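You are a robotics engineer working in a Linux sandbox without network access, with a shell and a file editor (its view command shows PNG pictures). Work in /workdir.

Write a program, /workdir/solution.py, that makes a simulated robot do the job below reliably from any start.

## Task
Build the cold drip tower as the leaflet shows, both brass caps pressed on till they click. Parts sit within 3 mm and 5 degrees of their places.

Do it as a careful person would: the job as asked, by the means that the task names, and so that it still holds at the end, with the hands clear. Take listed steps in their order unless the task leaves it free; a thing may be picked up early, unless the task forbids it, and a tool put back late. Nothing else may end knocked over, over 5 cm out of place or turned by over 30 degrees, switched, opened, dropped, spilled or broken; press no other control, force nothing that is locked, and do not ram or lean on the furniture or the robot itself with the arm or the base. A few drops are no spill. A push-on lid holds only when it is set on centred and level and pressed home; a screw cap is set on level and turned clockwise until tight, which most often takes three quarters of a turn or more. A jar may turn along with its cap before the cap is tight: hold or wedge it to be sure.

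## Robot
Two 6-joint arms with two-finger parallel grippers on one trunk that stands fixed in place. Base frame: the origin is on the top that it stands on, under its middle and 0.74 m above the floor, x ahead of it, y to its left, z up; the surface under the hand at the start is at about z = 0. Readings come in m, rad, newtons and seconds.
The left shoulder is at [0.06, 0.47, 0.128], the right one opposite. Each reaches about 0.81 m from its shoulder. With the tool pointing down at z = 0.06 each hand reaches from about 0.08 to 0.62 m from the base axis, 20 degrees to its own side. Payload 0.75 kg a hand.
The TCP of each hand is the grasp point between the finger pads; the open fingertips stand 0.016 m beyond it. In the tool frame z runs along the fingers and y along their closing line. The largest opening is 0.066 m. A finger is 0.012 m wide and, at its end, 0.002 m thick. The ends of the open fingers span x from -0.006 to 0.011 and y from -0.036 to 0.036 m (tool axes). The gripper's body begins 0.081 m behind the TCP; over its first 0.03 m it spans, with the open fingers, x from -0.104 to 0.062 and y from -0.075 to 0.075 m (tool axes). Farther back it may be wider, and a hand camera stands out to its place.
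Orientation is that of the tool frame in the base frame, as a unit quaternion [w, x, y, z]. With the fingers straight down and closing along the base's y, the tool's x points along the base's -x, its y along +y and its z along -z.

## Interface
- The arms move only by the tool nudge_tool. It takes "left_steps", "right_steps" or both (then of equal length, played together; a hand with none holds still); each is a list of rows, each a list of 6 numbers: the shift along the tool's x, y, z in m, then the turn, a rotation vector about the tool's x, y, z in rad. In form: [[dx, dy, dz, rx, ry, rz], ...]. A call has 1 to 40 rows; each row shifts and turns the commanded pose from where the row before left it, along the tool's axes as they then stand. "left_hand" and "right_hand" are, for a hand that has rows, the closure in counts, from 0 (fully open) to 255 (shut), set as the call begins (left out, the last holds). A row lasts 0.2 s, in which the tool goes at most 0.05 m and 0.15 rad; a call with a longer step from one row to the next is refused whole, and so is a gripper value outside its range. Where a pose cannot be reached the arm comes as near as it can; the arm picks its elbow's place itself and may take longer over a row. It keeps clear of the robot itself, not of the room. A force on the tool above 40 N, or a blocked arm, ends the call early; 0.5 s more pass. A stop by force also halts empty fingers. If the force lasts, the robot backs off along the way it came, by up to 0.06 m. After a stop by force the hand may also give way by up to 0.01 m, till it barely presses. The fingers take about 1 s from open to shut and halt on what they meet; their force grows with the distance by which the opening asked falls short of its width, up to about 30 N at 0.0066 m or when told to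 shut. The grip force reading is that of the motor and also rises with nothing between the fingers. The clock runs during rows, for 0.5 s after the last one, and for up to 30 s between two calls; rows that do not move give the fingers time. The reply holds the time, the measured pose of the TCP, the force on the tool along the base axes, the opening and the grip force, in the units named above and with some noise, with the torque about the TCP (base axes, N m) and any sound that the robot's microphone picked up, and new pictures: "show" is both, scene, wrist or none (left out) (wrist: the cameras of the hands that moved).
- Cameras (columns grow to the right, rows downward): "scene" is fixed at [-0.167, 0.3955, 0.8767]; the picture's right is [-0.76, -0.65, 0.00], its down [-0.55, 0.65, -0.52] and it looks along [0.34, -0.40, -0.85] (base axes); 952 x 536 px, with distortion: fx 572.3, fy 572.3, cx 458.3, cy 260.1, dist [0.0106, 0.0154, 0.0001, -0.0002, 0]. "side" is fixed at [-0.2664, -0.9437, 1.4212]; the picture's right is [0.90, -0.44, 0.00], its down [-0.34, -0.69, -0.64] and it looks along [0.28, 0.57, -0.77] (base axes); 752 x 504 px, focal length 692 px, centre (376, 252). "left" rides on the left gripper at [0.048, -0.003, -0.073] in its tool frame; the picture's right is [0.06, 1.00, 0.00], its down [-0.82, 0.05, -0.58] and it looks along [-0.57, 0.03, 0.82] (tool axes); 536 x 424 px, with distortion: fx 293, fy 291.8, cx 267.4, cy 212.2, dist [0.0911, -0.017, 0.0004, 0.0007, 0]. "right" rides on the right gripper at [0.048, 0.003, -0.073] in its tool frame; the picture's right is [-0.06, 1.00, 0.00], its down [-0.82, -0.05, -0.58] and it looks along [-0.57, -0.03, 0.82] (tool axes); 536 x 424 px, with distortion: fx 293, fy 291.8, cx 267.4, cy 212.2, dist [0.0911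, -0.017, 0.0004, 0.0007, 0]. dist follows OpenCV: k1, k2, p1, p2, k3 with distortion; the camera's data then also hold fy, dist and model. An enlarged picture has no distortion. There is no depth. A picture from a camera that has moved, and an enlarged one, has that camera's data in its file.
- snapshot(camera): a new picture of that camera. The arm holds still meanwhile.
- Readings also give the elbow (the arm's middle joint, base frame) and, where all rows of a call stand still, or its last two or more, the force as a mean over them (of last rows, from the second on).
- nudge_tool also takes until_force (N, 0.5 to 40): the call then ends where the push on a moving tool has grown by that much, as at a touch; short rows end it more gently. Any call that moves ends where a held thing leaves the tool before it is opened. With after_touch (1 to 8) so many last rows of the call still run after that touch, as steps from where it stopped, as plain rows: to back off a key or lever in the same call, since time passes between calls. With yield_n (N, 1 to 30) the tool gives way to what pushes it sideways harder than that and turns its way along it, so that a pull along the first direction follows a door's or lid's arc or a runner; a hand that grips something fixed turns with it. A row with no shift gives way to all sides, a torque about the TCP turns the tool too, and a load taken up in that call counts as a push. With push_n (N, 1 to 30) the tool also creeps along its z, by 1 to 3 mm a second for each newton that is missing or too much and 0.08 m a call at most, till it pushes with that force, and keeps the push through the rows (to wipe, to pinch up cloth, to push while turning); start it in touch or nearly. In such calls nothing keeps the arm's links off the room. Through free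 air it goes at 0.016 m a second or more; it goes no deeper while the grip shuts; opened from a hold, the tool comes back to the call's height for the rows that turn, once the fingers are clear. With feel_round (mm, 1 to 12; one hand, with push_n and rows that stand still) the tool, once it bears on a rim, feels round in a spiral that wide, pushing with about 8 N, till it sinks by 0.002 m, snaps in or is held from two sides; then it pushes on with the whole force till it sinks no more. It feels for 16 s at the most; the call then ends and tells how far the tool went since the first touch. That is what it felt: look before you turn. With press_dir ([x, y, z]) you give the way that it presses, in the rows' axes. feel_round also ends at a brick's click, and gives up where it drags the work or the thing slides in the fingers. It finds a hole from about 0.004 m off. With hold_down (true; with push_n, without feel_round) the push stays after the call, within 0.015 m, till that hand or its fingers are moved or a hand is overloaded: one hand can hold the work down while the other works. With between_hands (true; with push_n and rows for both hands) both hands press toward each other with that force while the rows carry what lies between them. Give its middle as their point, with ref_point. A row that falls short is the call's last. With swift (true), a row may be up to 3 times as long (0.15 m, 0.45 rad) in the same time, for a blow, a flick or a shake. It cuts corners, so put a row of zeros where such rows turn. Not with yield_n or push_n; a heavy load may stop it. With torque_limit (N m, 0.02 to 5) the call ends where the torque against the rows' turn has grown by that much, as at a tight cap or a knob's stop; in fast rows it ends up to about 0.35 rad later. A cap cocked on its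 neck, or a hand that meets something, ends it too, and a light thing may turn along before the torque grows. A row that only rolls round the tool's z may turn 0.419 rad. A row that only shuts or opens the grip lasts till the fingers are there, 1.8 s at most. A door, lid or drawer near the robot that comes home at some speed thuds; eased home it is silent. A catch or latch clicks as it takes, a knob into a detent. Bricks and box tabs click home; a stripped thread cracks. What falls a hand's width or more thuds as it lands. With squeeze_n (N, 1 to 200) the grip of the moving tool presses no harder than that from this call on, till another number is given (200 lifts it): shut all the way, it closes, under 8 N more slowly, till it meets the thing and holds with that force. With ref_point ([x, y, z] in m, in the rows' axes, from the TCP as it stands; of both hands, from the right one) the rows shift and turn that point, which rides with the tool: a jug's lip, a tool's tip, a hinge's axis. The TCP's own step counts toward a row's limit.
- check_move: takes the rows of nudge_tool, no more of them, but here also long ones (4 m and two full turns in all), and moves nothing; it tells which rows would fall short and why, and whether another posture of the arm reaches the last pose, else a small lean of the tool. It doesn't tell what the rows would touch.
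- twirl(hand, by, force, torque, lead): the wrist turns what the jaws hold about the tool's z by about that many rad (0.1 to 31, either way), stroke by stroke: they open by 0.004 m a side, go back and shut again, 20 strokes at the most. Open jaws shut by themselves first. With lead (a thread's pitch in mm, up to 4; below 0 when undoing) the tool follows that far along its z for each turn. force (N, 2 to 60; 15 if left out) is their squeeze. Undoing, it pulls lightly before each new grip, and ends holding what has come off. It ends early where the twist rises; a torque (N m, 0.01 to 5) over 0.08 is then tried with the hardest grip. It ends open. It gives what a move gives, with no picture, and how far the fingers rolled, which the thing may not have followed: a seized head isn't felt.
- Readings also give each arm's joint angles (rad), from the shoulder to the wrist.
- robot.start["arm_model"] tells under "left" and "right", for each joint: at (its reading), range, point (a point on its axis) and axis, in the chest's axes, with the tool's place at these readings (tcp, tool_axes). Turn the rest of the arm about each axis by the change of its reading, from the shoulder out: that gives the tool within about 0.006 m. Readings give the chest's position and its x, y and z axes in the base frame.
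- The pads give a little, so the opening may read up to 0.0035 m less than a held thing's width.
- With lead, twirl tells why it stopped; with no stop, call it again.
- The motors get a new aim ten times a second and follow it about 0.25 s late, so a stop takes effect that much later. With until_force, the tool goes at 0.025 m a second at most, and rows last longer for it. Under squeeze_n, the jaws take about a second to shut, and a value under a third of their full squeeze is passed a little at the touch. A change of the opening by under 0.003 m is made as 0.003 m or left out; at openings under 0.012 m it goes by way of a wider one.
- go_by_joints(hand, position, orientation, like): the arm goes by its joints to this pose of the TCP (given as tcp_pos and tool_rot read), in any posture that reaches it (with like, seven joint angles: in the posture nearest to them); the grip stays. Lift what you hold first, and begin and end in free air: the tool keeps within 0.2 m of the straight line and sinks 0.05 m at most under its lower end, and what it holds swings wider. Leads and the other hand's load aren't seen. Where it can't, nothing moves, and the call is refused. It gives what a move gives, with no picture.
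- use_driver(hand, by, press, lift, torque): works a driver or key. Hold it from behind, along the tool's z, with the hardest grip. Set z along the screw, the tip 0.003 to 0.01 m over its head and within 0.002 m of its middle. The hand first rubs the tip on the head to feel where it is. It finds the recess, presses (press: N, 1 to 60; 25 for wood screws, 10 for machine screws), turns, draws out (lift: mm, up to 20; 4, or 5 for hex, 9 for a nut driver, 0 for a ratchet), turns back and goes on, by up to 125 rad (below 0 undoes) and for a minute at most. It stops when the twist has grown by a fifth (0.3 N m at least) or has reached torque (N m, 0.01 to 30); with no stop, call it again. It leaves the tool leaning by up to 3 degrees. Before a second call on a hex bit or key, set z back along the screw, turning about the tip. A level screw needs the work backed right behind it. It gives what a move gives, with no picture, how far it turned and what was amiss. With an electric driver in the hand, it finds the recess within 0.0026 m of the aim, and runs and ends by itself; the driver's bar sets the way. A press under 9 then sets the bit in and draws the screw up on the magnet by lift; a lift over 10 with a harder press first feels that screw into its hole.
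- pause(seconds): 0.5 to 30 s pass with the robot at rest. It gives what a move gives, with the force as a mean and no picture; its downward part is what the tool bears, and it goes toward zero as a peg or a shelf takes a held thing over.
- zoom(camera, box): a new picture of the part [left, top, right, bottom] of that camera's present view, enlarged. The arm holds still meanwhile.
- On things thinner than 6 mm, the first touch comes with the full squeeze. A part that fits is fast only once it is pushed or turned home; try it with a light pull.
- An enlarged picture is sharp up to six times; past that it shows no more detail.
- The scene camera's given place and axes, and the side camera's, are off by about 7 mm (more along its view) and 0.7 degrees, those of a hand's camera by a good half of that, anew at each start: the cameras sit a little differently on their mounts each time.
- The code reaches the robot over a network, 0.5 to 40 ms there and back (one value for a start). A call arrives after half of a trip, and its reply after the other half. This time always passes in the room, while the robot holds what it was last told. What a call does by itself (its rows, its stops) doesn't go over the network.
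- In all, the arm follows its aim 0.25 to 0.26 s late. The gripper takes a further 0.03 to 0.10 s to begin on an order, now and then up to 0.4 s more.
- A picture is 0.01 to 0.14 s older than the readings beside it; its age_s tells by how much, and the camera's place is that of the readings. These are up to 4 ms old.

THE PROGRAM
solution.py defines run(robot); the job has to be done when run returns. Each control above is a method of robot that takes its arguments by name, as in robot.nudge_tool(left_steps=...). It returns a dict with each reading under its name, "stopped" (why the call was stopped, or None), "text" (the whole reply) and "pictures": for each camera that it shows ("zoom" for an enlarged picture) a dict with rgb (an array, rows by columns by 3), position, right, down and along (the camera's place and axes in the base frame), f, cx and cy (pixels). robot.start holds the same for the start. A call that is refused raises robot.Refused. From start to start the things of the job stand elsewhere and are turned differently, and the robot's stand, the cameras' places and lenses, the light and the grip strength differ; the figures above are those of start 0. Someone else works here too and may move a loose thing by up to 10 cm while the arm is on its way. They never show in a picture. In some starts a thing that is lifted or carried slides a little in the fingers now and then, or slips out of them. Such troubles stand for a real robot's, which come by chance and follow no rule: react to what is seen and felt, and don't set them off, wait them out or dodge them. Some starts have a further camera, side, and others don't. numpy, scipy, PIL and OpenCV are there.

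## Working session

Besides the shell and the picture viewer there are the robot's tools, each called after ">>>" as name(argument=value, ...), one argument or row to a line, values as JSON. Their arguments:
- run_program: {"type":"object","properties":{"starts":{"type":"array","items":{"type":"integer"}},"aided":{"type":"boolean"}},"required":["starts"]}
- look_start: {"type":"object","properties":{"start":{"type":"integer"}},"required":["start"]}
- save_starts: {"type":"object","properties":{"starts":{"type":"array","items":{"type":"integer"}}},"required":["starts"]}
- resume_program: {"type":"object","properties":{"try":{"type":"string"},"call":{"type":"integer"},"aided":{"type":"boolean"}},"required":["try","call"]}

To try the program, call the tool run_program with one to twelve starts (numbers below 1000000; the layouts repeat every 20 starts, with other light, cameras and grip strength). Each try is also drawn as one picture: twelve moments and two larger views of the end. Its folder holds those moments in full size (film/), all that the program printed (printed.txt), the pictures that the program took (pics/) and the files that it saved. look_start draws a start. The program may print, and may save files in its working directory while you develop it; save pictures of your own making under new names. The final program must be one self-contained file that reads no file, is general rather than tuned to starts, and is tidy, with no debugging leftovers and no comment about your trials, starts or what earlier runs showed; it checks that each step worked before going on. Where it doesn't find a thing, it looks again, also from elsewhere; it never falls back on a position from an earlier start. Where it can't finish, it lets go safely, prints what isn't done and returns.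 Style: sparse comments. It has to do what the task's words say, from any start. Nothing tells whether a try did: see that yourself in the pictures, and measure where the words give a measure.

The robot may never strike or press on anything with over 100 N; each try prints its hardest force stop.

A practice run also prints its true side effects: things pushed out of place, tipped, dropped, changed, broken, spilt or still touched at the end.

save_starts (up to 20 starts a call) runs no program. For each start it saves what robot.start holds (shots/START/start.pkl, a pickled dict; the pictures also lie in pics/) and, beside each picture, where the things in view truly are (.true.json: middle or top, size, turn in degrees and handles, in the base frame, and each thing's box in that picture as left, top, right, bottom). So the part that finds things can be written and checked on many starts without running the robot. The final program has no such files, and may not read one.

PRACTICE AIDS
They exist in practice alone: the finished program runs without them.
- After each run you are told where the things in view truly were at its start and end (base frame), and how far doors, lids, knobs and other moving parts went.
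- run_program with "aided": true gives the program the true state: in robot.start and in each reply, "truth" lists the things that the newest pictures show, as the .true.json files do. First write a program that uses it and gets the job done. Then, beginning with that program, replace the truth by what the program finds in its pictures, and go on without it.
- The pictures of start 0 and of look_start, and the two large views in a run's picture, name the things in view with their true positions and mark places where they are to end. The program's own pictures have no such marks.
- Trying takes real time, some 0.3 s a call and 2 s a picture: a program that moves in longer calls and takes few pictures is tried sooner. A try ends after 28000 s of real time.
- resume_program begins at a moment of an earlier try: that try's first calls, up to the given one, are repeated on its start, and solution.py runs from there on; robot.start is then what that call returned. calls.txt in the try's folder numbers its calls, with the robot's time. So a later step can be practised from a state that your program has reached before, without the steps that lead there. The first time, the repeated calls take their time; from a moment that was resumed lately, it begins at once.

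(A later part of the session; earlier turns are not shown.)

```bash
cd /workdir; cat dev/m1.py dev/m2.py
```

```text
"""Builds the cold drip tower with two arms, guided by the hand cameras."""
import contextlib
import functools
import itertools
import operator
import re

import cv2
import numpy as np
from scipy.sparse.csgraph import dijkstra
from scipy.spatial.transform import Rotation

MM = 1e-3
UP = np.array([0.0, 0.0, 1.0])
norm = np.linalg.norm
first = operator.itemgetter(0)


# Poses

def rot(v):
    return Rotation.from_rotvec(v).as_matrix()


def rotvec(R):
    return Rotation.from_matrix(R).as_rotvec()


def about(axis, angle):
    """Rotations about a coordinate axis, for an array of angles."""
    i, j = (axis + 1) % 3, (axis + 2) % 3
    R = np.zeros(np.shape(angle) + (3, 3))
    R[..., axis, axis] = 1
    R[..., i, i] = R[..., j, j] = np.cos(angle)
    R[..., j, i] = np.sin(angle)
    R[..., i, j] = -np.sin(angle)
    return R


def pose(p=(0, 0, 0), R=np.eye(3)):
    T = np.zeros(max(np.shape(p)[:-1], np.shape(R)[:-2], key=len) + (4, 4))
    T[..., :3, :3], T[..., :3, 3], T[..., 3, 3] = R, p, 1
    return T


def inv(T):
    R = np.swapaxes(T[..., :3, :3], -1, -2)
    return pose(-(R @ T[..., :3, 3:])[..., 0], R)


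def apply(T, X):
    if np.ndim(X) == 1:
        return T[..., :3, :3] @ X + T[..., :3, 3]
    return X @ np.swapaxes(T[..., :3, :3], -1, -2) + T[..., None, :3, 3]


def twist(v):
    v = np.asarray(v, float)
    return pose(v[..., :3], rot(v[..., 3:]))


def untwist(T):
    return np.concatenate([T[..., :3, 3], rotvec(T[..., :3, :3])], -1)


def adjoint(T):
    (x, y, z), R, A = T[:3, 3], T[:3, :3], np.zeros((6, 6))
    A[:3, :3] = A[3:, 3:] = R
    A[:3, 3:] = np.array([[0, -z, y], [z, 0, -x], [-y, x, 0]]) @ R
    return A


def shifted(T, d):
    return pose(T[..., :3, 3] + d, T[..., :3, :3])


def grid(*axes):
    return np.stack(np.meshgrid(*axes, indexing='ij'), -1).reshape(-1, len(axes))


def pointing(p, heading, tilt):
    """Tool pose with the fingers down, leaning towards the heading by tilt."""
    return pose(p, about(2, heading) @ about(1, np.pi - np.asarray(tilt)))


# Arm kinematics; side is -1 for the left arm and 1 for the right

SIDE = {'left': -1, 'right': 1}
UPPER, FORE, HAND = np.array([0.0596, 0, 0.3]), 0.3, 0.1997
AXES = (2, 1, 1, 2, 1, 2)


def shoulder(side):
    return np.array([0.06, -0.47 * side, 0.128])


def flange(side):
    return pose([0, 0, HAND], rot([0, -0.0008, 0.0008 * side]))


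def links(side, q):
    """Frames of the six joints and of the tool."""
    offsets = (shoulder(side), (0, 0, 0), UPPER, (0, 0, FORE), (0, 0, 0), (0, 0, 0))
    T, frames = np.eye(4), []
    for j, (axis, offset) in enumerate(zip(AXES, offsets)):
        T = T @ pose(offset, about(axis, q[..., j] * (side if axis == 2 else 1)))
        frames.append(T)
    return frames + [T @ flange(side)]


def forward(side, q):
    return links(side, q)[-1]


def inverse(side, T):
    """Joint angles for tool poses; NaN where they are out of reach."""
    T = T @ inv(flange(side))
    w = T[..., :3, 3] - shoulder(side)
    heading, a = np.arctan2(w[..., 1], w[..., 0]), norm(UPPER)
    c = ((w * w).sum(-1) - a * a - FORE ** 2) / (2 * a * FORE)
    bend, crook = np.arccos(np.where(abs(c) <= 1, c, np.nan)), np.arctan2(UPPER[0], UPPER[2])
    lift = np.arctan2(norm(w[..., :2], axis=-1), w[..., 2]) - np.arctan2(FORE * np.sin(bend), a + FORE * c) - crook
    M = np.swapaxes(about(2, heading) @ about(1, lift + bend + crook), -1, -2) @ T[..., :3, :3]
    return np.stack([side * heading, lift, bend + crook, side * np.arctan2(M[..., 1, 2], M[..., 0, 2]),
                     np.arccos(np.clip(M[..., 2, 2], -1, 1)), side * np.arctan2(M[..., 2, 1], -M[..., 2, 0])], -1)


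def jacobian(side, q):
    """Shift and turn of the tool, in base axes, for each joint."""
    frames = links(side, q)
    axes = np.array([F[:3, a] * (side if a == 2 else 1) for F, a in zip(frames, AXES)])
    levers = frames[-1][:3, 3] - np.array([F[:3, 3] for F in frames[:6]])
    return np.vstack([np.cross(axes, levers).T, axes.T])


def gap(A, B):
    """Shift and turn from pose A to pose B, in base axes."""
    return np.r_[B[:3, 3] - A[:3, 3], rotvec(B[:3, :3] @ A[:3, :3].T)]


def read_joints(hand, reply):
    """Joint angles that best agree with the rounded readings."""
    q = np.delete(np.array(reply[hand + '_joint angles']), 2)
    T = pose(reply[hand + '_tcp_pos'], Rotation.from_quat(np.roll(reply[hand + '_tool_rot'], -1)).as_matrix())
    w = np.repeat([12.0, 1.0], 3)
    J = jacobian(SIDE[hand], q) * w[:, None]
    return q + np.linalg.solve(J.T @ J + np.eye(6), J.T @ (gap(forward(SIDE[hand], q), T) * w))


# Shapes, given in mm from the middle of the underside

class Shape:
    """Turned and boxy solids with the edges that a camera sees of them."""

    def __init__(self, clear=False):
        self.clear = clear
        self.rings, self.walls, self.lines, self.rods, self.slabs = [], [], [], [], []
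        self.radius = self.height = 0

    def turned(self, profile, x=0, bore=0, socket=0):
        profile, x, bore = np.array(profile) * MM, x * MM, bore * MM
        self.rings += [(x, r, z) for r, z in profile]
        for (r0, z0), (r1, z1) in zip(profile, profile[1:]):
            if z1 > z0:
                self.rods.append((x, min(r0, r1), z0, z1, 1))
            if z1 > z0 + 3 * MM:
                self.walls.append((x, r0, z0, r1, z1))
        top = profile[-1, 1]
        self.rings += [(x, socket * MM, 0)] * bool(socket)
        if bore:
            self.rings += [(x, bore, top), (x, bore, 0)]
            self.rods.append((x, bore, 0, top, -1))
        self.radius, self.height = max(self.radius, abs(x) + profile[:, 0].max()), max(self.height, top)
        return self

    def slab(self, hx, hy, z0, z1, holes=(), backing=0):
        hx, hy, z0, z1 = np.array([hx, hy, z0, z1]) * MM
        self.slabs.append((np.array([-hx, -hy, z0 - backing * MM]), np.array([hx, hy, z1])))
        corners = [(hx, hy), (-hx, hy), (-hx, -hy), (hx, -hy)]
        for a, b in zip(corners, corners[1:] + corners[:1]):
            edges = [(a + (z0,), b + (z0,)), (a + (z1,), b + (z1,)), (a + (z0,), a + (z1,))]
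            self.lines += [e for e in edges if e not in self.lines]
        for x, r in np.array(holes).reshape(-1, 2) * MM:
            self.rings += [(x, r, z0), (x, r, z1)]
            self.rods.append((x, r, z0, z1, -1))
        self.radius, self.height = max(self.radius, np.hypot(hx, hy)), max(self.height, z1)
        return self

    @property
    def middle(self):
        return UP * self.height / 2

    @property
    def bulk(self):
        return np.hypot(self.radius, self.height / 2)

    @property
    def flip(self):
        return pose() if self.slabs else pose(2 * self.middle, about(0, np.pi))

    def skin(self):
        """Points along the edges and walls, and up the axis."""
        points = [self.outline(np.array(eye), 6 * MM)[0] for eye in ([9, 0, 0], [0, 9, 0])]
        return np.concatenate(points + [np.linspace([0, 0, 0], self.middle, 5)])

    def outline(self, eye, step):
        """Points on the edges as seen from eye, their directions and the number of their edge."""
        segments = list(self.lines)
        for x, r0, z0, r1, z1 in self.walls:
            d, r = np.hypot(eye[0] - x, eye[1]), r0 + (r1 - r0) * (eye[2] - z0) / (z1 - z0)
            if abs(r) < 0.97 * d:
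                for a in np.arctan2(eye[1], eye[0] - x) + np.array([1, -1]) * np.arccos(r / d):
                    c, s = np.cos(a), np.sin(a)
                    segments.append(((x + r0 * c, r0 * s, z0), (x + r1 * c, r1 * s, z1)))
        rings, segments = np.reshape(self.rings, (-1, 3)), np.reshape(segments, (-1, 2, 3))
        spans = segments[:, 1] - segments[:, 0]
        counts = np.r_[np.maximum(2 * np.pi * rings[:, 1] // step, 6), norm(spans, axis=1) // step + 1].astype(int)
        edge = np.repeat(np.arange(len(counts)), counts)
        t = (np.arange(len(edge)) - (np.cumsum(counts) - counts)[edge] + 0.5) / counts[edge]
        curved = edge < len(rings)
        (x, r, z), a, k = rings[edge[curved]].T, 2 * np.pi * t[curved], edge[~curved] - len(rings)
        points = np.r_[np.c_[x + r * np.cos(a), r * np.sin(a), z], segments[k, 0] + t[~curved, None] * spans[k]]
        return points, np.r_[np.c_[-np.sin(a), np.cos(a), 0 * a], spans[k] / norm(spans[k], axis=1)[:, None]], edge

    def hides(self, eye, X):
        ray = np.where(abs(X - eye) < 1e-9, 1e-9, X - eye)
        inside, skin = np.zeros(len(X)), 0.15 * MM
        for low, high in self.slabs:
            a, b = (low + skin - eye) / ray, (high - skin - eye) / ray
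            inside += np.maximum(0, np.maximum(a, b).min(1).clip(0, 1) - np.minimum(a, b).max(1).clip(0, 1))
        if self.rods:
            x, r, z0, z1, sign = np.array(self.rods).T[..., None]
            flat = ray[:, 0] ** 2 + ray[:, 1] ** 2
            mid = -(ray[:, 0] * (eye[0] - x) + ray[:, 1] * eye[1]) / flat
            half = np.sqrt(np.maximum(0, mid ** 2 - ((eye[0] - x) ** 2 + eye[1] ** 2 - (r - sign * skin) ** 2) / flat))
            a, b = (z0 + sign * skin - eye[2]) / ray[:, 2], (z1 - sign * skin - eye[2]) / ray[:, 2]
            enter, leave = np.maximum(np.minimum(a, b), mid - half), np.minimum(np.maximum(a, b), mid + half)
            inside += (sign * np.maximum(0, leave.clip(0, 1) - enter.clip(0, 1))).sum(0)
        return inside * norm(ray, axis=1) > 0.4 * MM

    def distance(self, X):
        """Distance of points from the solid, with its holes filled."""
        d = np.full(X.shape[:-1], 1.0)
        for low, high in self.slabs:
            out = np.maximum(low - X, X - high)
            d = np.minimum(d, norm(np.maximum(out, 0), axis=-1) + np.minimum(out.max(-1), 0))
        for x, r, z0, z1, sign in self.rods:
            if sign > 0:
                a, b = np.hypot(X[..., 0] - x, X[..., 1]) - r, np.maximum(z0 - X[..., 2], X[..., 2] - z1)
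                d = np.minimum(d, np.hypot(np.maximum(a, 0), np.maximum(b, 0)) + np.minimum(np.maximum(a, b), 0))
        return d


def pin(z, length):
    return [(4, z), (4, z + length - 1.8), (2.2, z + length)]


def lid(radius, plug, hole):
    return Shape().turned([(plug, 0), (plug, 6), (radius, 6), (radius, 12.5), (radius - 1.5, 14)], bore=hole)


def vessel(profile, cavity):
    """A clear part shows both its walls, and of their rings only those at the ends."""
    shape, inner = Shape(True).turned(profile), Shape().turned(cavity)
    shape.skin = Shape().turned(profile).skin
    shape.rings = [part.rings[k] for part in (shape, inner) for k in (0, -1)]
    shape.walls += inner.walls
    return shape


SHAPES = {
    'base': Shape().slab(100, 50, 0, 14).slab(100, 50, 14, 20, [(0, 28.75)])
                   .turned(pin(20, 13), 72).turned(pin(20, 13), -72),
    'deck': Shape().slab(88, 28, 0, 10, [(0, 19.8), (72, 4.8), (-72, 4.8)]),
    'dark post': Shape().turned([(11, 0), (11, 84)] + pin(84, 23), socket=4.6),
    'pale post': Shape().turned([(11, 0), (11, 70)] + pin(70, 23), socket=4.6),
    'white lid': lid(23, 18, 7),
    'black lid': lid(24, 20.5, 5.5),
    'blue lid': lid(29, 25, 8),
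    'cap': Shape().turned([(10, 0), (10, 16), (5, 22)], socket=4.6),
    'plunger': Shape().turned([(20.5, 0), (20.5, 3)] + pin(3, 51)),
    'needle': Shape().turned([(3.5, 0), (3.5, 8), (12, 8), (12, 12), (3, 12), (3, 68), (6.5, 68), (6.5, 80.2), (4.7, 82)]),
    'carafe': vessel([(28, 0), (28, 39.5), (22, 54), (22, 60)], [(25, 3.5), (25, 39.5), (19, 52.5), (19, 59)]),
    'chamber': Shape().turned([(18, 0), (18, 12), (24, 12), (24, 54)]),
    'glass': vessel([(18.5, 0), (18.5, 12), (24, 12), (29, 24), (29, 60)], [(16, 12), (20.5, 12), (26, 24), (26, 59)]),
    'board': Shape().slab(134, 125, 0, 10),
    'ring': Shape().turned([(12, 0), (12, 10)]),
    'peg': Shape().turned(pin(0, 12)),
    'leaflet': Shape().slab(148.5, 210, 0, 1, backing=130),
}
FIXTURES = [(Shape().turned([(114, 0), (114, 86), (78, 86), (78, 190)]), pose(shoulder(side) * [1, 1, 0]))
            for side in (-1, 1)]
FIXTURES += [(Shape().turned([(65, 0), (65, 90)]), pose()),
             (Shape().turned([(42, 0), (42, 700)]), pose(R=about(1, -0.2)))]
OPEN = 66 * MM
BODY = np.array([(x, y, -98, 23) for x in (-12, 12) for y in (-56, -28, 0, 28, 56)]
                + [(-82, 0, -104, 29), (-50, 0, -112, 23), (42, 0, -92, 24), (0, 0, -135, 40), (0, 0, -170, 40)]) * MM


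def finger(opening, sign, back):
    """Corners of a finger's cross sections, at these distances behind its tip."""
    back = np.array(back)[:, None, None]
    corners = np.array([[8.5, 1.9, 16], [8.5, 0, 16], [-1.4, 0, 16], [-1.4, 1.9, 16]]) * MM + [0, opening / 2, 0]
    flare = np.array([[0.2, 0.44, 0], [0.2, 0.1, 0], [-0.37, 0.1, 0], [-0.37, 0.44, 0]])
    return (corners + np.minimum(back, 0.065) * flare - back * UP) * [1, sign, 1]


def arm_balls(frames):
    """Middles and radii of balls that cover an arm and the body of its hand."""
    shoulder_at, elbow, wrist = [frames[j][..., None, :3, 3] for j in (1, 2, 4)]
    t = np.linspace(0, 1, 7)[:, None]
    middles = [apply(frames[-1], BODY[:, :3]), wrist + t * (elbow - wrist), elbow + t[1:3] * (shoulder_at - elbow)]
    return np.concatenate(middles, -2), np.r_[BODY[:, 3], np.full(9, 0.042)]


def finger_edges(opening):
    shape = Shape()
    for sign in (1, -1):
        tip, near, far = finger(opening, sign, [0, 2 * MM, 48 * MM])
        shape.lines += [(near[0], far[0]), (near[2], far[2]), (tip[1], tip[2])]
    shape.radius = 0.1
    return shape


def mount(side):
    axes = np.c_[[-0.06 * side, 1, 0.001], [-0.817, -0.049 * side, -0.575], [-0.574, -0.035 * side, 0.818]]
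    return pose([0.048, 0.003 * side, -0.073], Rotation.from_matrix(axes).as_matrix())


# Pictures

OPPONENT = np.array([[0.33, 0.34, 0.33], [1.5, -1.5, 0], [0.5, 0.5, -1]], np.float32)
DIRECTIONS = 8
# Brightness, redness and blueness against the table top: mean and spread
TINTS = {
    'table': ([0.05, -0.005, -0.02], [0.3, 0.013, 0.04]), 'board': ([-0.21, 0.055, -0.02], [0.3, 0.017, 0.055]),
    'base': ([-0.55, 0.23, 0.03], [0.35, 0.04, 0.08]), 'deck': ([-0.7, 0.24, 0.01], [0.3, 0.035, 0.07]),
    'dark post': ([-1.28, 0.12, -0.03], [0.3, 0.05, 0.11]), 'pale post': ([-0.85, 0.035, -0.19], [0.35, 0.03, 0.11]),
    'white lid': ([0.35, 0.01, 0.16], [0.17, 0.015, 0.03]), 'black lid': ([-0.75, 0.02, 0.33], [0.35, 0.02, 0.06]),
    'blue lid': ([-0.37, -0.12, 0.56], [0.5, 0.08, 0.13]), 'plunger': ([-0.1, 0.03, 0.23], [0.55, 0.02, 0.07]),
    'cap': ([-1.05, -0.13, -0.72], [0.45, 0.1, 0.25]), 'needle': ([-1.0, -0.12, -0.7], [0.55, 0.09, 0.27]),
    'carafe': ([-0.27, -0.02, 0.08], [0.2, 0.035, 0.06]), 'chamber': ([-0.74, 0.09, -0.24], [0.2, 0.03, 0.12]),
    'glass': ([-0.31, -0.09, 0.19], [0.23, 0.045, 0.08]),
}


class View:
    """A hand camera's picture, with the stance of both arms when it was taken."""

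    def __init__(self, hand, picture, stance):
        self.hand, self.stance = hand, stance
        self.f, self.centre = picture['f'], np.array([picture['cx'], picture['cy']])
        self.rgb = np.ascontiguousarray(picture['rgb'])
< truncated lines 355-393 >
...   density = {}
        for name in {kind, 'table', 'board'}:
            mean, sd = np.float32(TINTS[name])
            density[name] = (1 + ((self.tint - mean) ** 2) @ sd ** -2 / 6) ** -4.5
        return density[kind] / (sum(density.values()) + 0.01)

    def peaks(self, u, n, reach):
        """Offsets and strengths of the three clearest edges across each outline point."""
        s, t = np.arange(-reach - 0.5, reach + 0.6, 0.5), n[:, ::-1] * [1, -1]
        line = u[:, None] + s[:, None] * n[:, None]
        g = sum(cv2.remap(self.slope, (line + k * t[:, None]).astype(np.float32), None, cv2.INTER_LINEAR) / 96
                for k in (-1.5, 0, 1.5))
        across, along = [norm(g[..., :3] * d[:, None, :1] + g[..., 3:] * d[:, None, 1:], axis=-1) for d in (n, t)]
        a, b, c = across[:, :-2], across[:, 1:-1], across[:, 2:]
        peak = (b > a) & (b >= c)
        offset = s[1:-1] + peak * 0.25 * (a - c) / np.minimum(a - 2 * b + c, -1e-6)
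        strength = peak * np.maximum(b - 1.5 * along[:, 1:-1], 0) / self.light[self.index(u)][:, None]
        best = np.argsort(-strength, axis=1)[:, :3]
        return np.take_along_axis(offset, best, 1), np.take_along_axis(strength, best, 1)

    def edge_maps(self):
        """How much an edge of each direction stands out near each pixel: roughly and closely."""
        if self.evidence is None:
            g = self.slope.astype(np.float32)
            xx, xy, yy = [cv2.GaussianBlur((a * b).sum(-1), (0, 0), 0.8) / (32.0 * self.light) ** 2
                          for a, b in ((g[..., :3], g[..., :3]), (g[..., :3], g[..., 3:]), (g[..., 3:], g[..., 3:]))]
            rough, close, half = [], [], tuple((self.size + 1) // 2)
            for angle in np.arange(DIRECTIONS) * 2 * np.pi / DIRECTIONS:
                lean = (xx - yy) / 2 * np.float32(np.cos(angle)) + xy * np.float32(np.sin(angle))
                e = np.maximum(np.sqrt(abs((xx + yy) / 2 + lean)) - np.sqrt(abs((xx + yy) / 2 - lean)), 0)
                e = self.whole * e / (e + 0.03)
                small = cv2.resize(e, half, interpolation=cv2.INTER_AREA)
                wide = cv2.GaussianBlur(cv2.dilate(small, np.ones((3, 3), np.uint8)), (0, 0), 1.2)
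                rough.append(wide - cv2.blur(wide, (15, 15)))
                close.append(e - cv2.resize(cv2.blur(small, (9, 9)), tuple(self.size)))
            self.evidence = [(127 * np.array(m)).astype(np.int8) for m in (rough, close)]
        return self.evidence


class Sight:
    """The outline of a thing as one view should show it."""

    def __init__(self, view, camera, thing, scene, spacing=5):
        self.view, self.thing, self.camera, self.pose = view, thing, camera, scene[thing]
        shape, seen = thing.shape, inv(camera) @ self.pose
        eye, middle = inv(seen)[:3, 3], apply(seen, shape.middle)
        self.range = norm(middle)
        X, D, edge = shape.outline(eye, spacing * max(self.range, 0.06) / view.f)
        Xc = apply(seen, X)
        pixel = view.index(view.project(Xc))
        keep = view.depth[pixel] * (4 * MM) > Xc[:, 2] + 12 * MM
        if thing.parent == view.hand:
            between = abs(apply(thing.origin, X)[:, 1]) < view.stance[view.hand].opening / 2 + MM
            keep |= view.whole[pixel] & between
        keep &= Xc[:, 2] > 0.02
        for other, T in scene.items():
            if keep.any() and not other.shape.clear and other.kind != 'fingers':
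                c = apply(inv(camera) @ T, other.shape.middle)
                t = np.clip(c @ middle / self.range ** 2, 0, 1)
                if norm(c - t * middle) < other.shape.bulk + shape.bulk:
                    back = inv(T)
                    keep[keep] = ~other.shape.hides(apply(back, camera[:3, 3]), apply(back @ self.pose, X[keep]))
        self.X, self.edge, Xc = X[keep], edge[keep], Xc[keep]
        self.u = view.project(Xc)
        t = view.project(Xc + 1e-4 * D[keep] @ seen[:3, :3].T) - self.u
        self.n = t[:, ::-1] * [-1, 1] / (norm(t, axis=1, keepdims=True) + 1e-12)
        g = np.c_[self.n, -(self.n * Xc[:, :2]).sum(1) / Xc[:, 2]] / Xc[:, 2:] * view.f @ seen[:3, :3]
        self.J = np.c_[g, np.cross(self.X, g)]
        self.A, self.support = np.eye(6), 0

    def measure(self, reach):
        self.offsets, strength = self.view.peaks(self.u, self.n, reach)
        self.weights = strength ** 2 / (strength ** 2 + 0.025 ** 2)

    def pull(self, moved, blur):
        """Normal equations for the thing's twist. Each edge may be off as a whole."""
        error = self.offsets - (self.J @ moved)[:, None]
        p = self.weights * np.exp(-0.5 * (error / blur) ** 2)
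        self.support = p.max(1).mean()
        p = p / (p.sum(1, keepdims=True) + 0.15) / (0.3 + 0.5 * blur ** 2)
        A = np.c_[self.J, (p * error).sum(1) / (p.sum(1) + 1e-9)]
        weighted, edges = A * p.sum(1)[:, None], self.edge == np.unique(self.edge)[:, None]
        sums, bias = edges @ weighted, 0.25 ** 2 + (0.15 * MM * self.view.f / self.range) ** 2
        N = A.T @ weighted - sums.T @ (sums / (edges @ p.sum(1) + 1 / bias)[:, None])
        return N[:6, :6], N[:6, 6]

    def rate(self, moves, level, count):
        """Mean edge evidence along the outline, for each of these twists of the thing."""
        k = np.linspace(0, len(self.X) - 1, min(count, len(self.X))).astype(int)
        direction = np.round(np.arctan2(*self.n[k].T[::-1]) * DIRECTIONS / np.pi).astype(int) % DIRECTIONS
        rows, columns = self.view.index(self.moved(moves, self.X[k]), 2 - level)
        return self.view.edge_maps()[level][direction, rows, columns].mean(1) / 127

    def moved(self, moves, X):
        M = inv(self.camera) @ self.pose @ twist(moves)
        return self.view.project(apply(M.astype(np.float32), X.astype(np.float32)))


def search(sights, P, rng, tries=200, rounds=4, rate=Sight.rate):
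    """The change of the unknowns, within P, that lays the outlines on the pictures best, and its rating."""
    if not sights:
        return np.zeros(len(P)), 0
    weights = np.sqrt([len(s.X) for s in sights])
    weights, count = weights / weights.sum(), int(np.clip(300 / len(sights), 30, 120))
    G = np.vstack([np.linalg.qr(s.J, 'r') @ s.A * np.sqrt(w / len(s.X)) for w, s in zip(weights, sights)])
    values, vectors = np.linalg.eigh(G @ P @ G.T)
    pixels = np.sqrt(np.maximum(values[-9:], 1e-3))
    basis = P @ G.T @ vectors[:, -9:] / pixels
    z = rng.normal(size=(2 * tries, len(pixels))) * rng.uniform(0.3, 1.3, (2 * tries, 1))
    z[0] = 0
    for k in range(rounds):
        rating = weights @ [rate(s, z @ (s.A @ basis).T, int(k >= rounds / 2), count) for s in sights]
        order = np.argsort(0.002 * (z ** 2).sum(1) - rating)
        top = z[order[:max(24 >> k, 4)]]
        z = top[np.arange(tries) % len(top)]
        stride = 0.4 * (1 + pixels[-1] * 0.7 ** k) ** rng.uniform(size=(tries, 1))
        z[len(top):] += (rng.normal(size=z.shape) / np.hypot(2, pixels / stride))[len(top):]
    return basis @ top[0], rating[order[0]]


# What is known of the arms and the things, as one Gaussian

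class Thing:
    """Its pose is a small twist away from origin, on its parent: a thing, a hand's name or None."""

    def __init__(self, kind, shape=None):
        self.kind, self.shape = kind, shape or SHAPES[kind]
        self.parent, self.origin = None, np.eye(4)


class Stance:
    def __init__(self, q, opening, key):
        self.q, self.opening, self.key = q, opening, key


def spread(shift, turn):
    return np.diag(np.r_[np.broadcast_to(shift, 3) * MM, np.radians(np.broadcast_to(turn, 3))] ** 2)


LOCAL = spread(0.4, 0.07)
STAGES = (5, 2.2), (3, 1.2), (2, 0.8)


class Belief:
    def __init__(self):
        self.span, self.things = {}, []
        self.x, self.prior, self.P = np.zeros(0), np.zeros(0), np.zeros((0, 0))
        self.rng = np.random.default_rng(0)
        for hand in SIDE:
            sd = np.tile(np.repeat([0.7 * MM, 0.0012], 3), (6, 1))
            sd[0] = np.repeat([4 * MM, 0.007], 3)
            sd[range(6), np.add(AXES, 3)] = [0.01, 0.01, 0.01, 0.04, 0.04, 0.04]
            self.put((hand, 'links'), np.diag(np.r_[sd.ravel(), 0.008, 0.008, 0.008] ** 2))
            self.put((hand, 'mount'), spread([3, 3, 5], 0.3))
            self.put(hand, LOCAL)

    def put(self, key, cov):
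        """Adds a group of unknowns, or begins anew with it."""
        if key not in self.span:
            self.span[key] = np.arange(len(cov)) + len(self.x)
            self.x, self.prior, self.P = [np.pad(a, (0, len(cov))) for a in (self.x, self.prior, self.P)]
        i = self.span[key]
        self.x[i] = self.prior[i] = self.P[i] = self.P[:, i] = 0
        self.P[np.ix_(i, i)] = cov

    def drop(self, key):
        keep = np.ones(len(self.x), bool)
        keep[self.span.pop(key)] = False
        self.x, self.prior, self.P = self.x[keep], self.prior[keep], self.P[np.ix_(keep, keep)]
        self.span = {k: np.cumsum(keep)[i] - 1 for k, i in self.span.items()}

    def loosen(self, key, cov, keep=1.0):
        i = self.span[key]
        self.x[i] *= keep
        self.prior[i] *= keep
        self.P[i] *= keep
        self.P[:, i] *= keep
        self.P[np.ix_(i, i)] += cov

    def set(self, thing, origin, cov, parent=None):
        thing.origin, thing.parent = origin, parent
        self.put(thing, cov)
        if thing not in self.things:
            self.things.append(thing)

    def forget(self, thing):
        self.things.remove(thing)
        self.drop(thing)

    def corrected(self, key, T, W):
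        T, W = T @ twist(self.x[self.span[key]]), W.copy()
        W[:, self.span[key]] = adjoint(T)
        return T, W

    def chain(self, hand, q):
        """True frames of the joints and the tool at these readings, and the loads that bend the links."""
        side, x = SIDE[hand], self.x[self.span[hand, 'links']]
        ideal, errors = links(side, q), twist(x[:36].reshape(6, 6))
        T, frames, loads = np.eye(4), [], []
        for j, axis in enumerate(AXES):
            step = inv(ideal[j - 1]) @ ideal[j] if j else ideal[0]
            frames.append(T @ pose(step[..., :3, 3]) @ errors[j])
            T = frames[j] @ pose(R=step[..., :3, :3])
            if j in (2, 3, 4):
                lever, hinge = ideal[5 if j > 2 else 2][..., :3, 2], ideal[j][..., :3, axis]
                loads.append(lever[..., 0] * hinge[..., 1] - lever[..., 1] * hinge[..., 0])
                T = T @ pose(R=about(axis, x[34 + j] * loads[-1]))
        return frames + [T @ flange(side)], loads

    def tool(self, hand, q):
        return self.chain(hand, q)[0][-1] @ twist(self.x[self.span[hand]])

    def solve(self, hand, T):
        """The readings at which the tool truly has these poses."""
        side, x = SIDE[hand], self.x[self.span[hand, 'links']]
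        offsets = x[:36].reshape(6, 6)[range(6), np.add(AXES, 3)] * np.where(np.equal(AXES, 2), side, 1)
        q = inverse(side, T) - offsets
        for _ in range(3):
            q = inverse(side, forward(side, q + offsets) @ inv(self.tool(hand, q)) @ T) - offsets
        return q

    def posed(self, hand, stance):
        """True pose of the tool, and how it moves with each unknown."""
        (frames, loads), i = self.chain(hand, stance.q), self.span[hand, 'links']
        W = np.zeros((6, len(self.x)))
        W[:, i[:36]] = np.hstack([adjoint(T) for T in frames[:6]])
        W[:, i[36:]] = W[:, i[[6 * j + 3 + AXES[j] for j in (2, 3, 4)]]] * loads
        return self.corrected(stance.key, frames[-1], W)

    def frames(self, view):
        """Poses of the view's camera and of all things at its time, each with its derivatives."""
        found = {hand: self.posed(hand, s) for hand, s in view.stance.items()}
        found[None] = np.eye(4), np.zeros((6, len(self.x)))
        for thing in sorted(self.things, key=lambda t: isinstance(t.parent, Thing)):
            T, W = found[thing.parent]
            found[thing] = self.corrected(thing, T @ thing.origin, W)
        T, W = found[view.hand]
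        return self.corrected((view.hand, 'mount'), T @ mount(SIDE[view.hand]), W), found

    def where(self, thing):
        """Pose of a thing in the base frame, or in the tool's if it is held."""
        T = thing.origin @ twist(self.x[self.span[thing]])
        return self.where(thing.parent) @ T if isinstance(thing.parent, Thing) else T

    def cover(self, view):
        camera, solids = self.frames(view)[0][0], []
        ball = apply(pose(R=about(2, np.arange(8) * np.pi / 4)), np.array([1.0, 0, 0]))
        for hand, stance in view.stance.items():
            frames = [inv(camera) @ T for T in self.chain(hand, stance.q)[0]]
            for sign in (1, -1):
                cuts = apply(frames[-1], finger(stance.opening, sign, np.linspace(0, 0.1, 11)))
                solids += list(np.concatenate([cuts[:-1], cuts[1:]], 1))
            if hand != view.hand:
                solids += [middle + 1.15 * radius * ball for middle, radius in zip(*arm_balls(frames))]
        view.blank(solids)

    def sights(self, views, things, spacing=5, least=12):
        result = []
        for view in views:
            (camera, W), found = self.frames(view)
            scene = {thing: found[thing][0] for thing in self.things}
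            for thing in things:
                c = apply(inv(camera) @ scene[thing], thing.shape.middle)
                margin = view.size / 2 + view.f * thing.shape.bulk / max(c[2] - thing.shape.bulk, 0.01)
                if norm(c) < 0.65 and (abs(view.project(c) - view.size / 2) < margin).all():
                    sight = Sight(view, camera, thing, scene, spacing)
                    sight.A = adjoint(inv(sight.pose)) @ (found[thing][1] - W)
                    result += [sight] * (len(sight.X) >= least)
        return result

    def shake(self, sights, P, **effort):
        move, rating = search(sights, P, self.rng, **effort)
        self.x = self.x + move
        return rating

    def fit(self, views, things, stages=STAGES):
        """Fits everything to the edges in these views; returns the covariance and the sights."""
        P, sights = self.P, []
        for reach, blur in stages:
            sights, start = self.sights(views, things), self.x
            for sight in sights:
                sight.measure(reach)
            for _ in range(3 * bool(sights)):
                pulls = [s.pull(s.A @ (self.x - start), blur) for s in sights]
                trust = np.clip([(s.support - 0.15) / 0.15 for s in sights], 0, 1)
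                A = np.vstack([s.A for s in sights])
                H = A.T @ np.vstack([w * N @ s.A for w, s, (N, _) in zip(trust, sights, pulls)])
                g = A.T @ np.concatenate([w * b for w, (_, b) in zip(trust, pulls)])
                P = np.linalg.solve(np.eye(len(g)) + self.P @ H, self.P)
                self.x = self.prior + P @ (g + H @ (self.x - self.prior))
        return (P + P.T) / 2, sights

    def accept(self, P):
        self.prior, self.P = self.x.copy(), P
```

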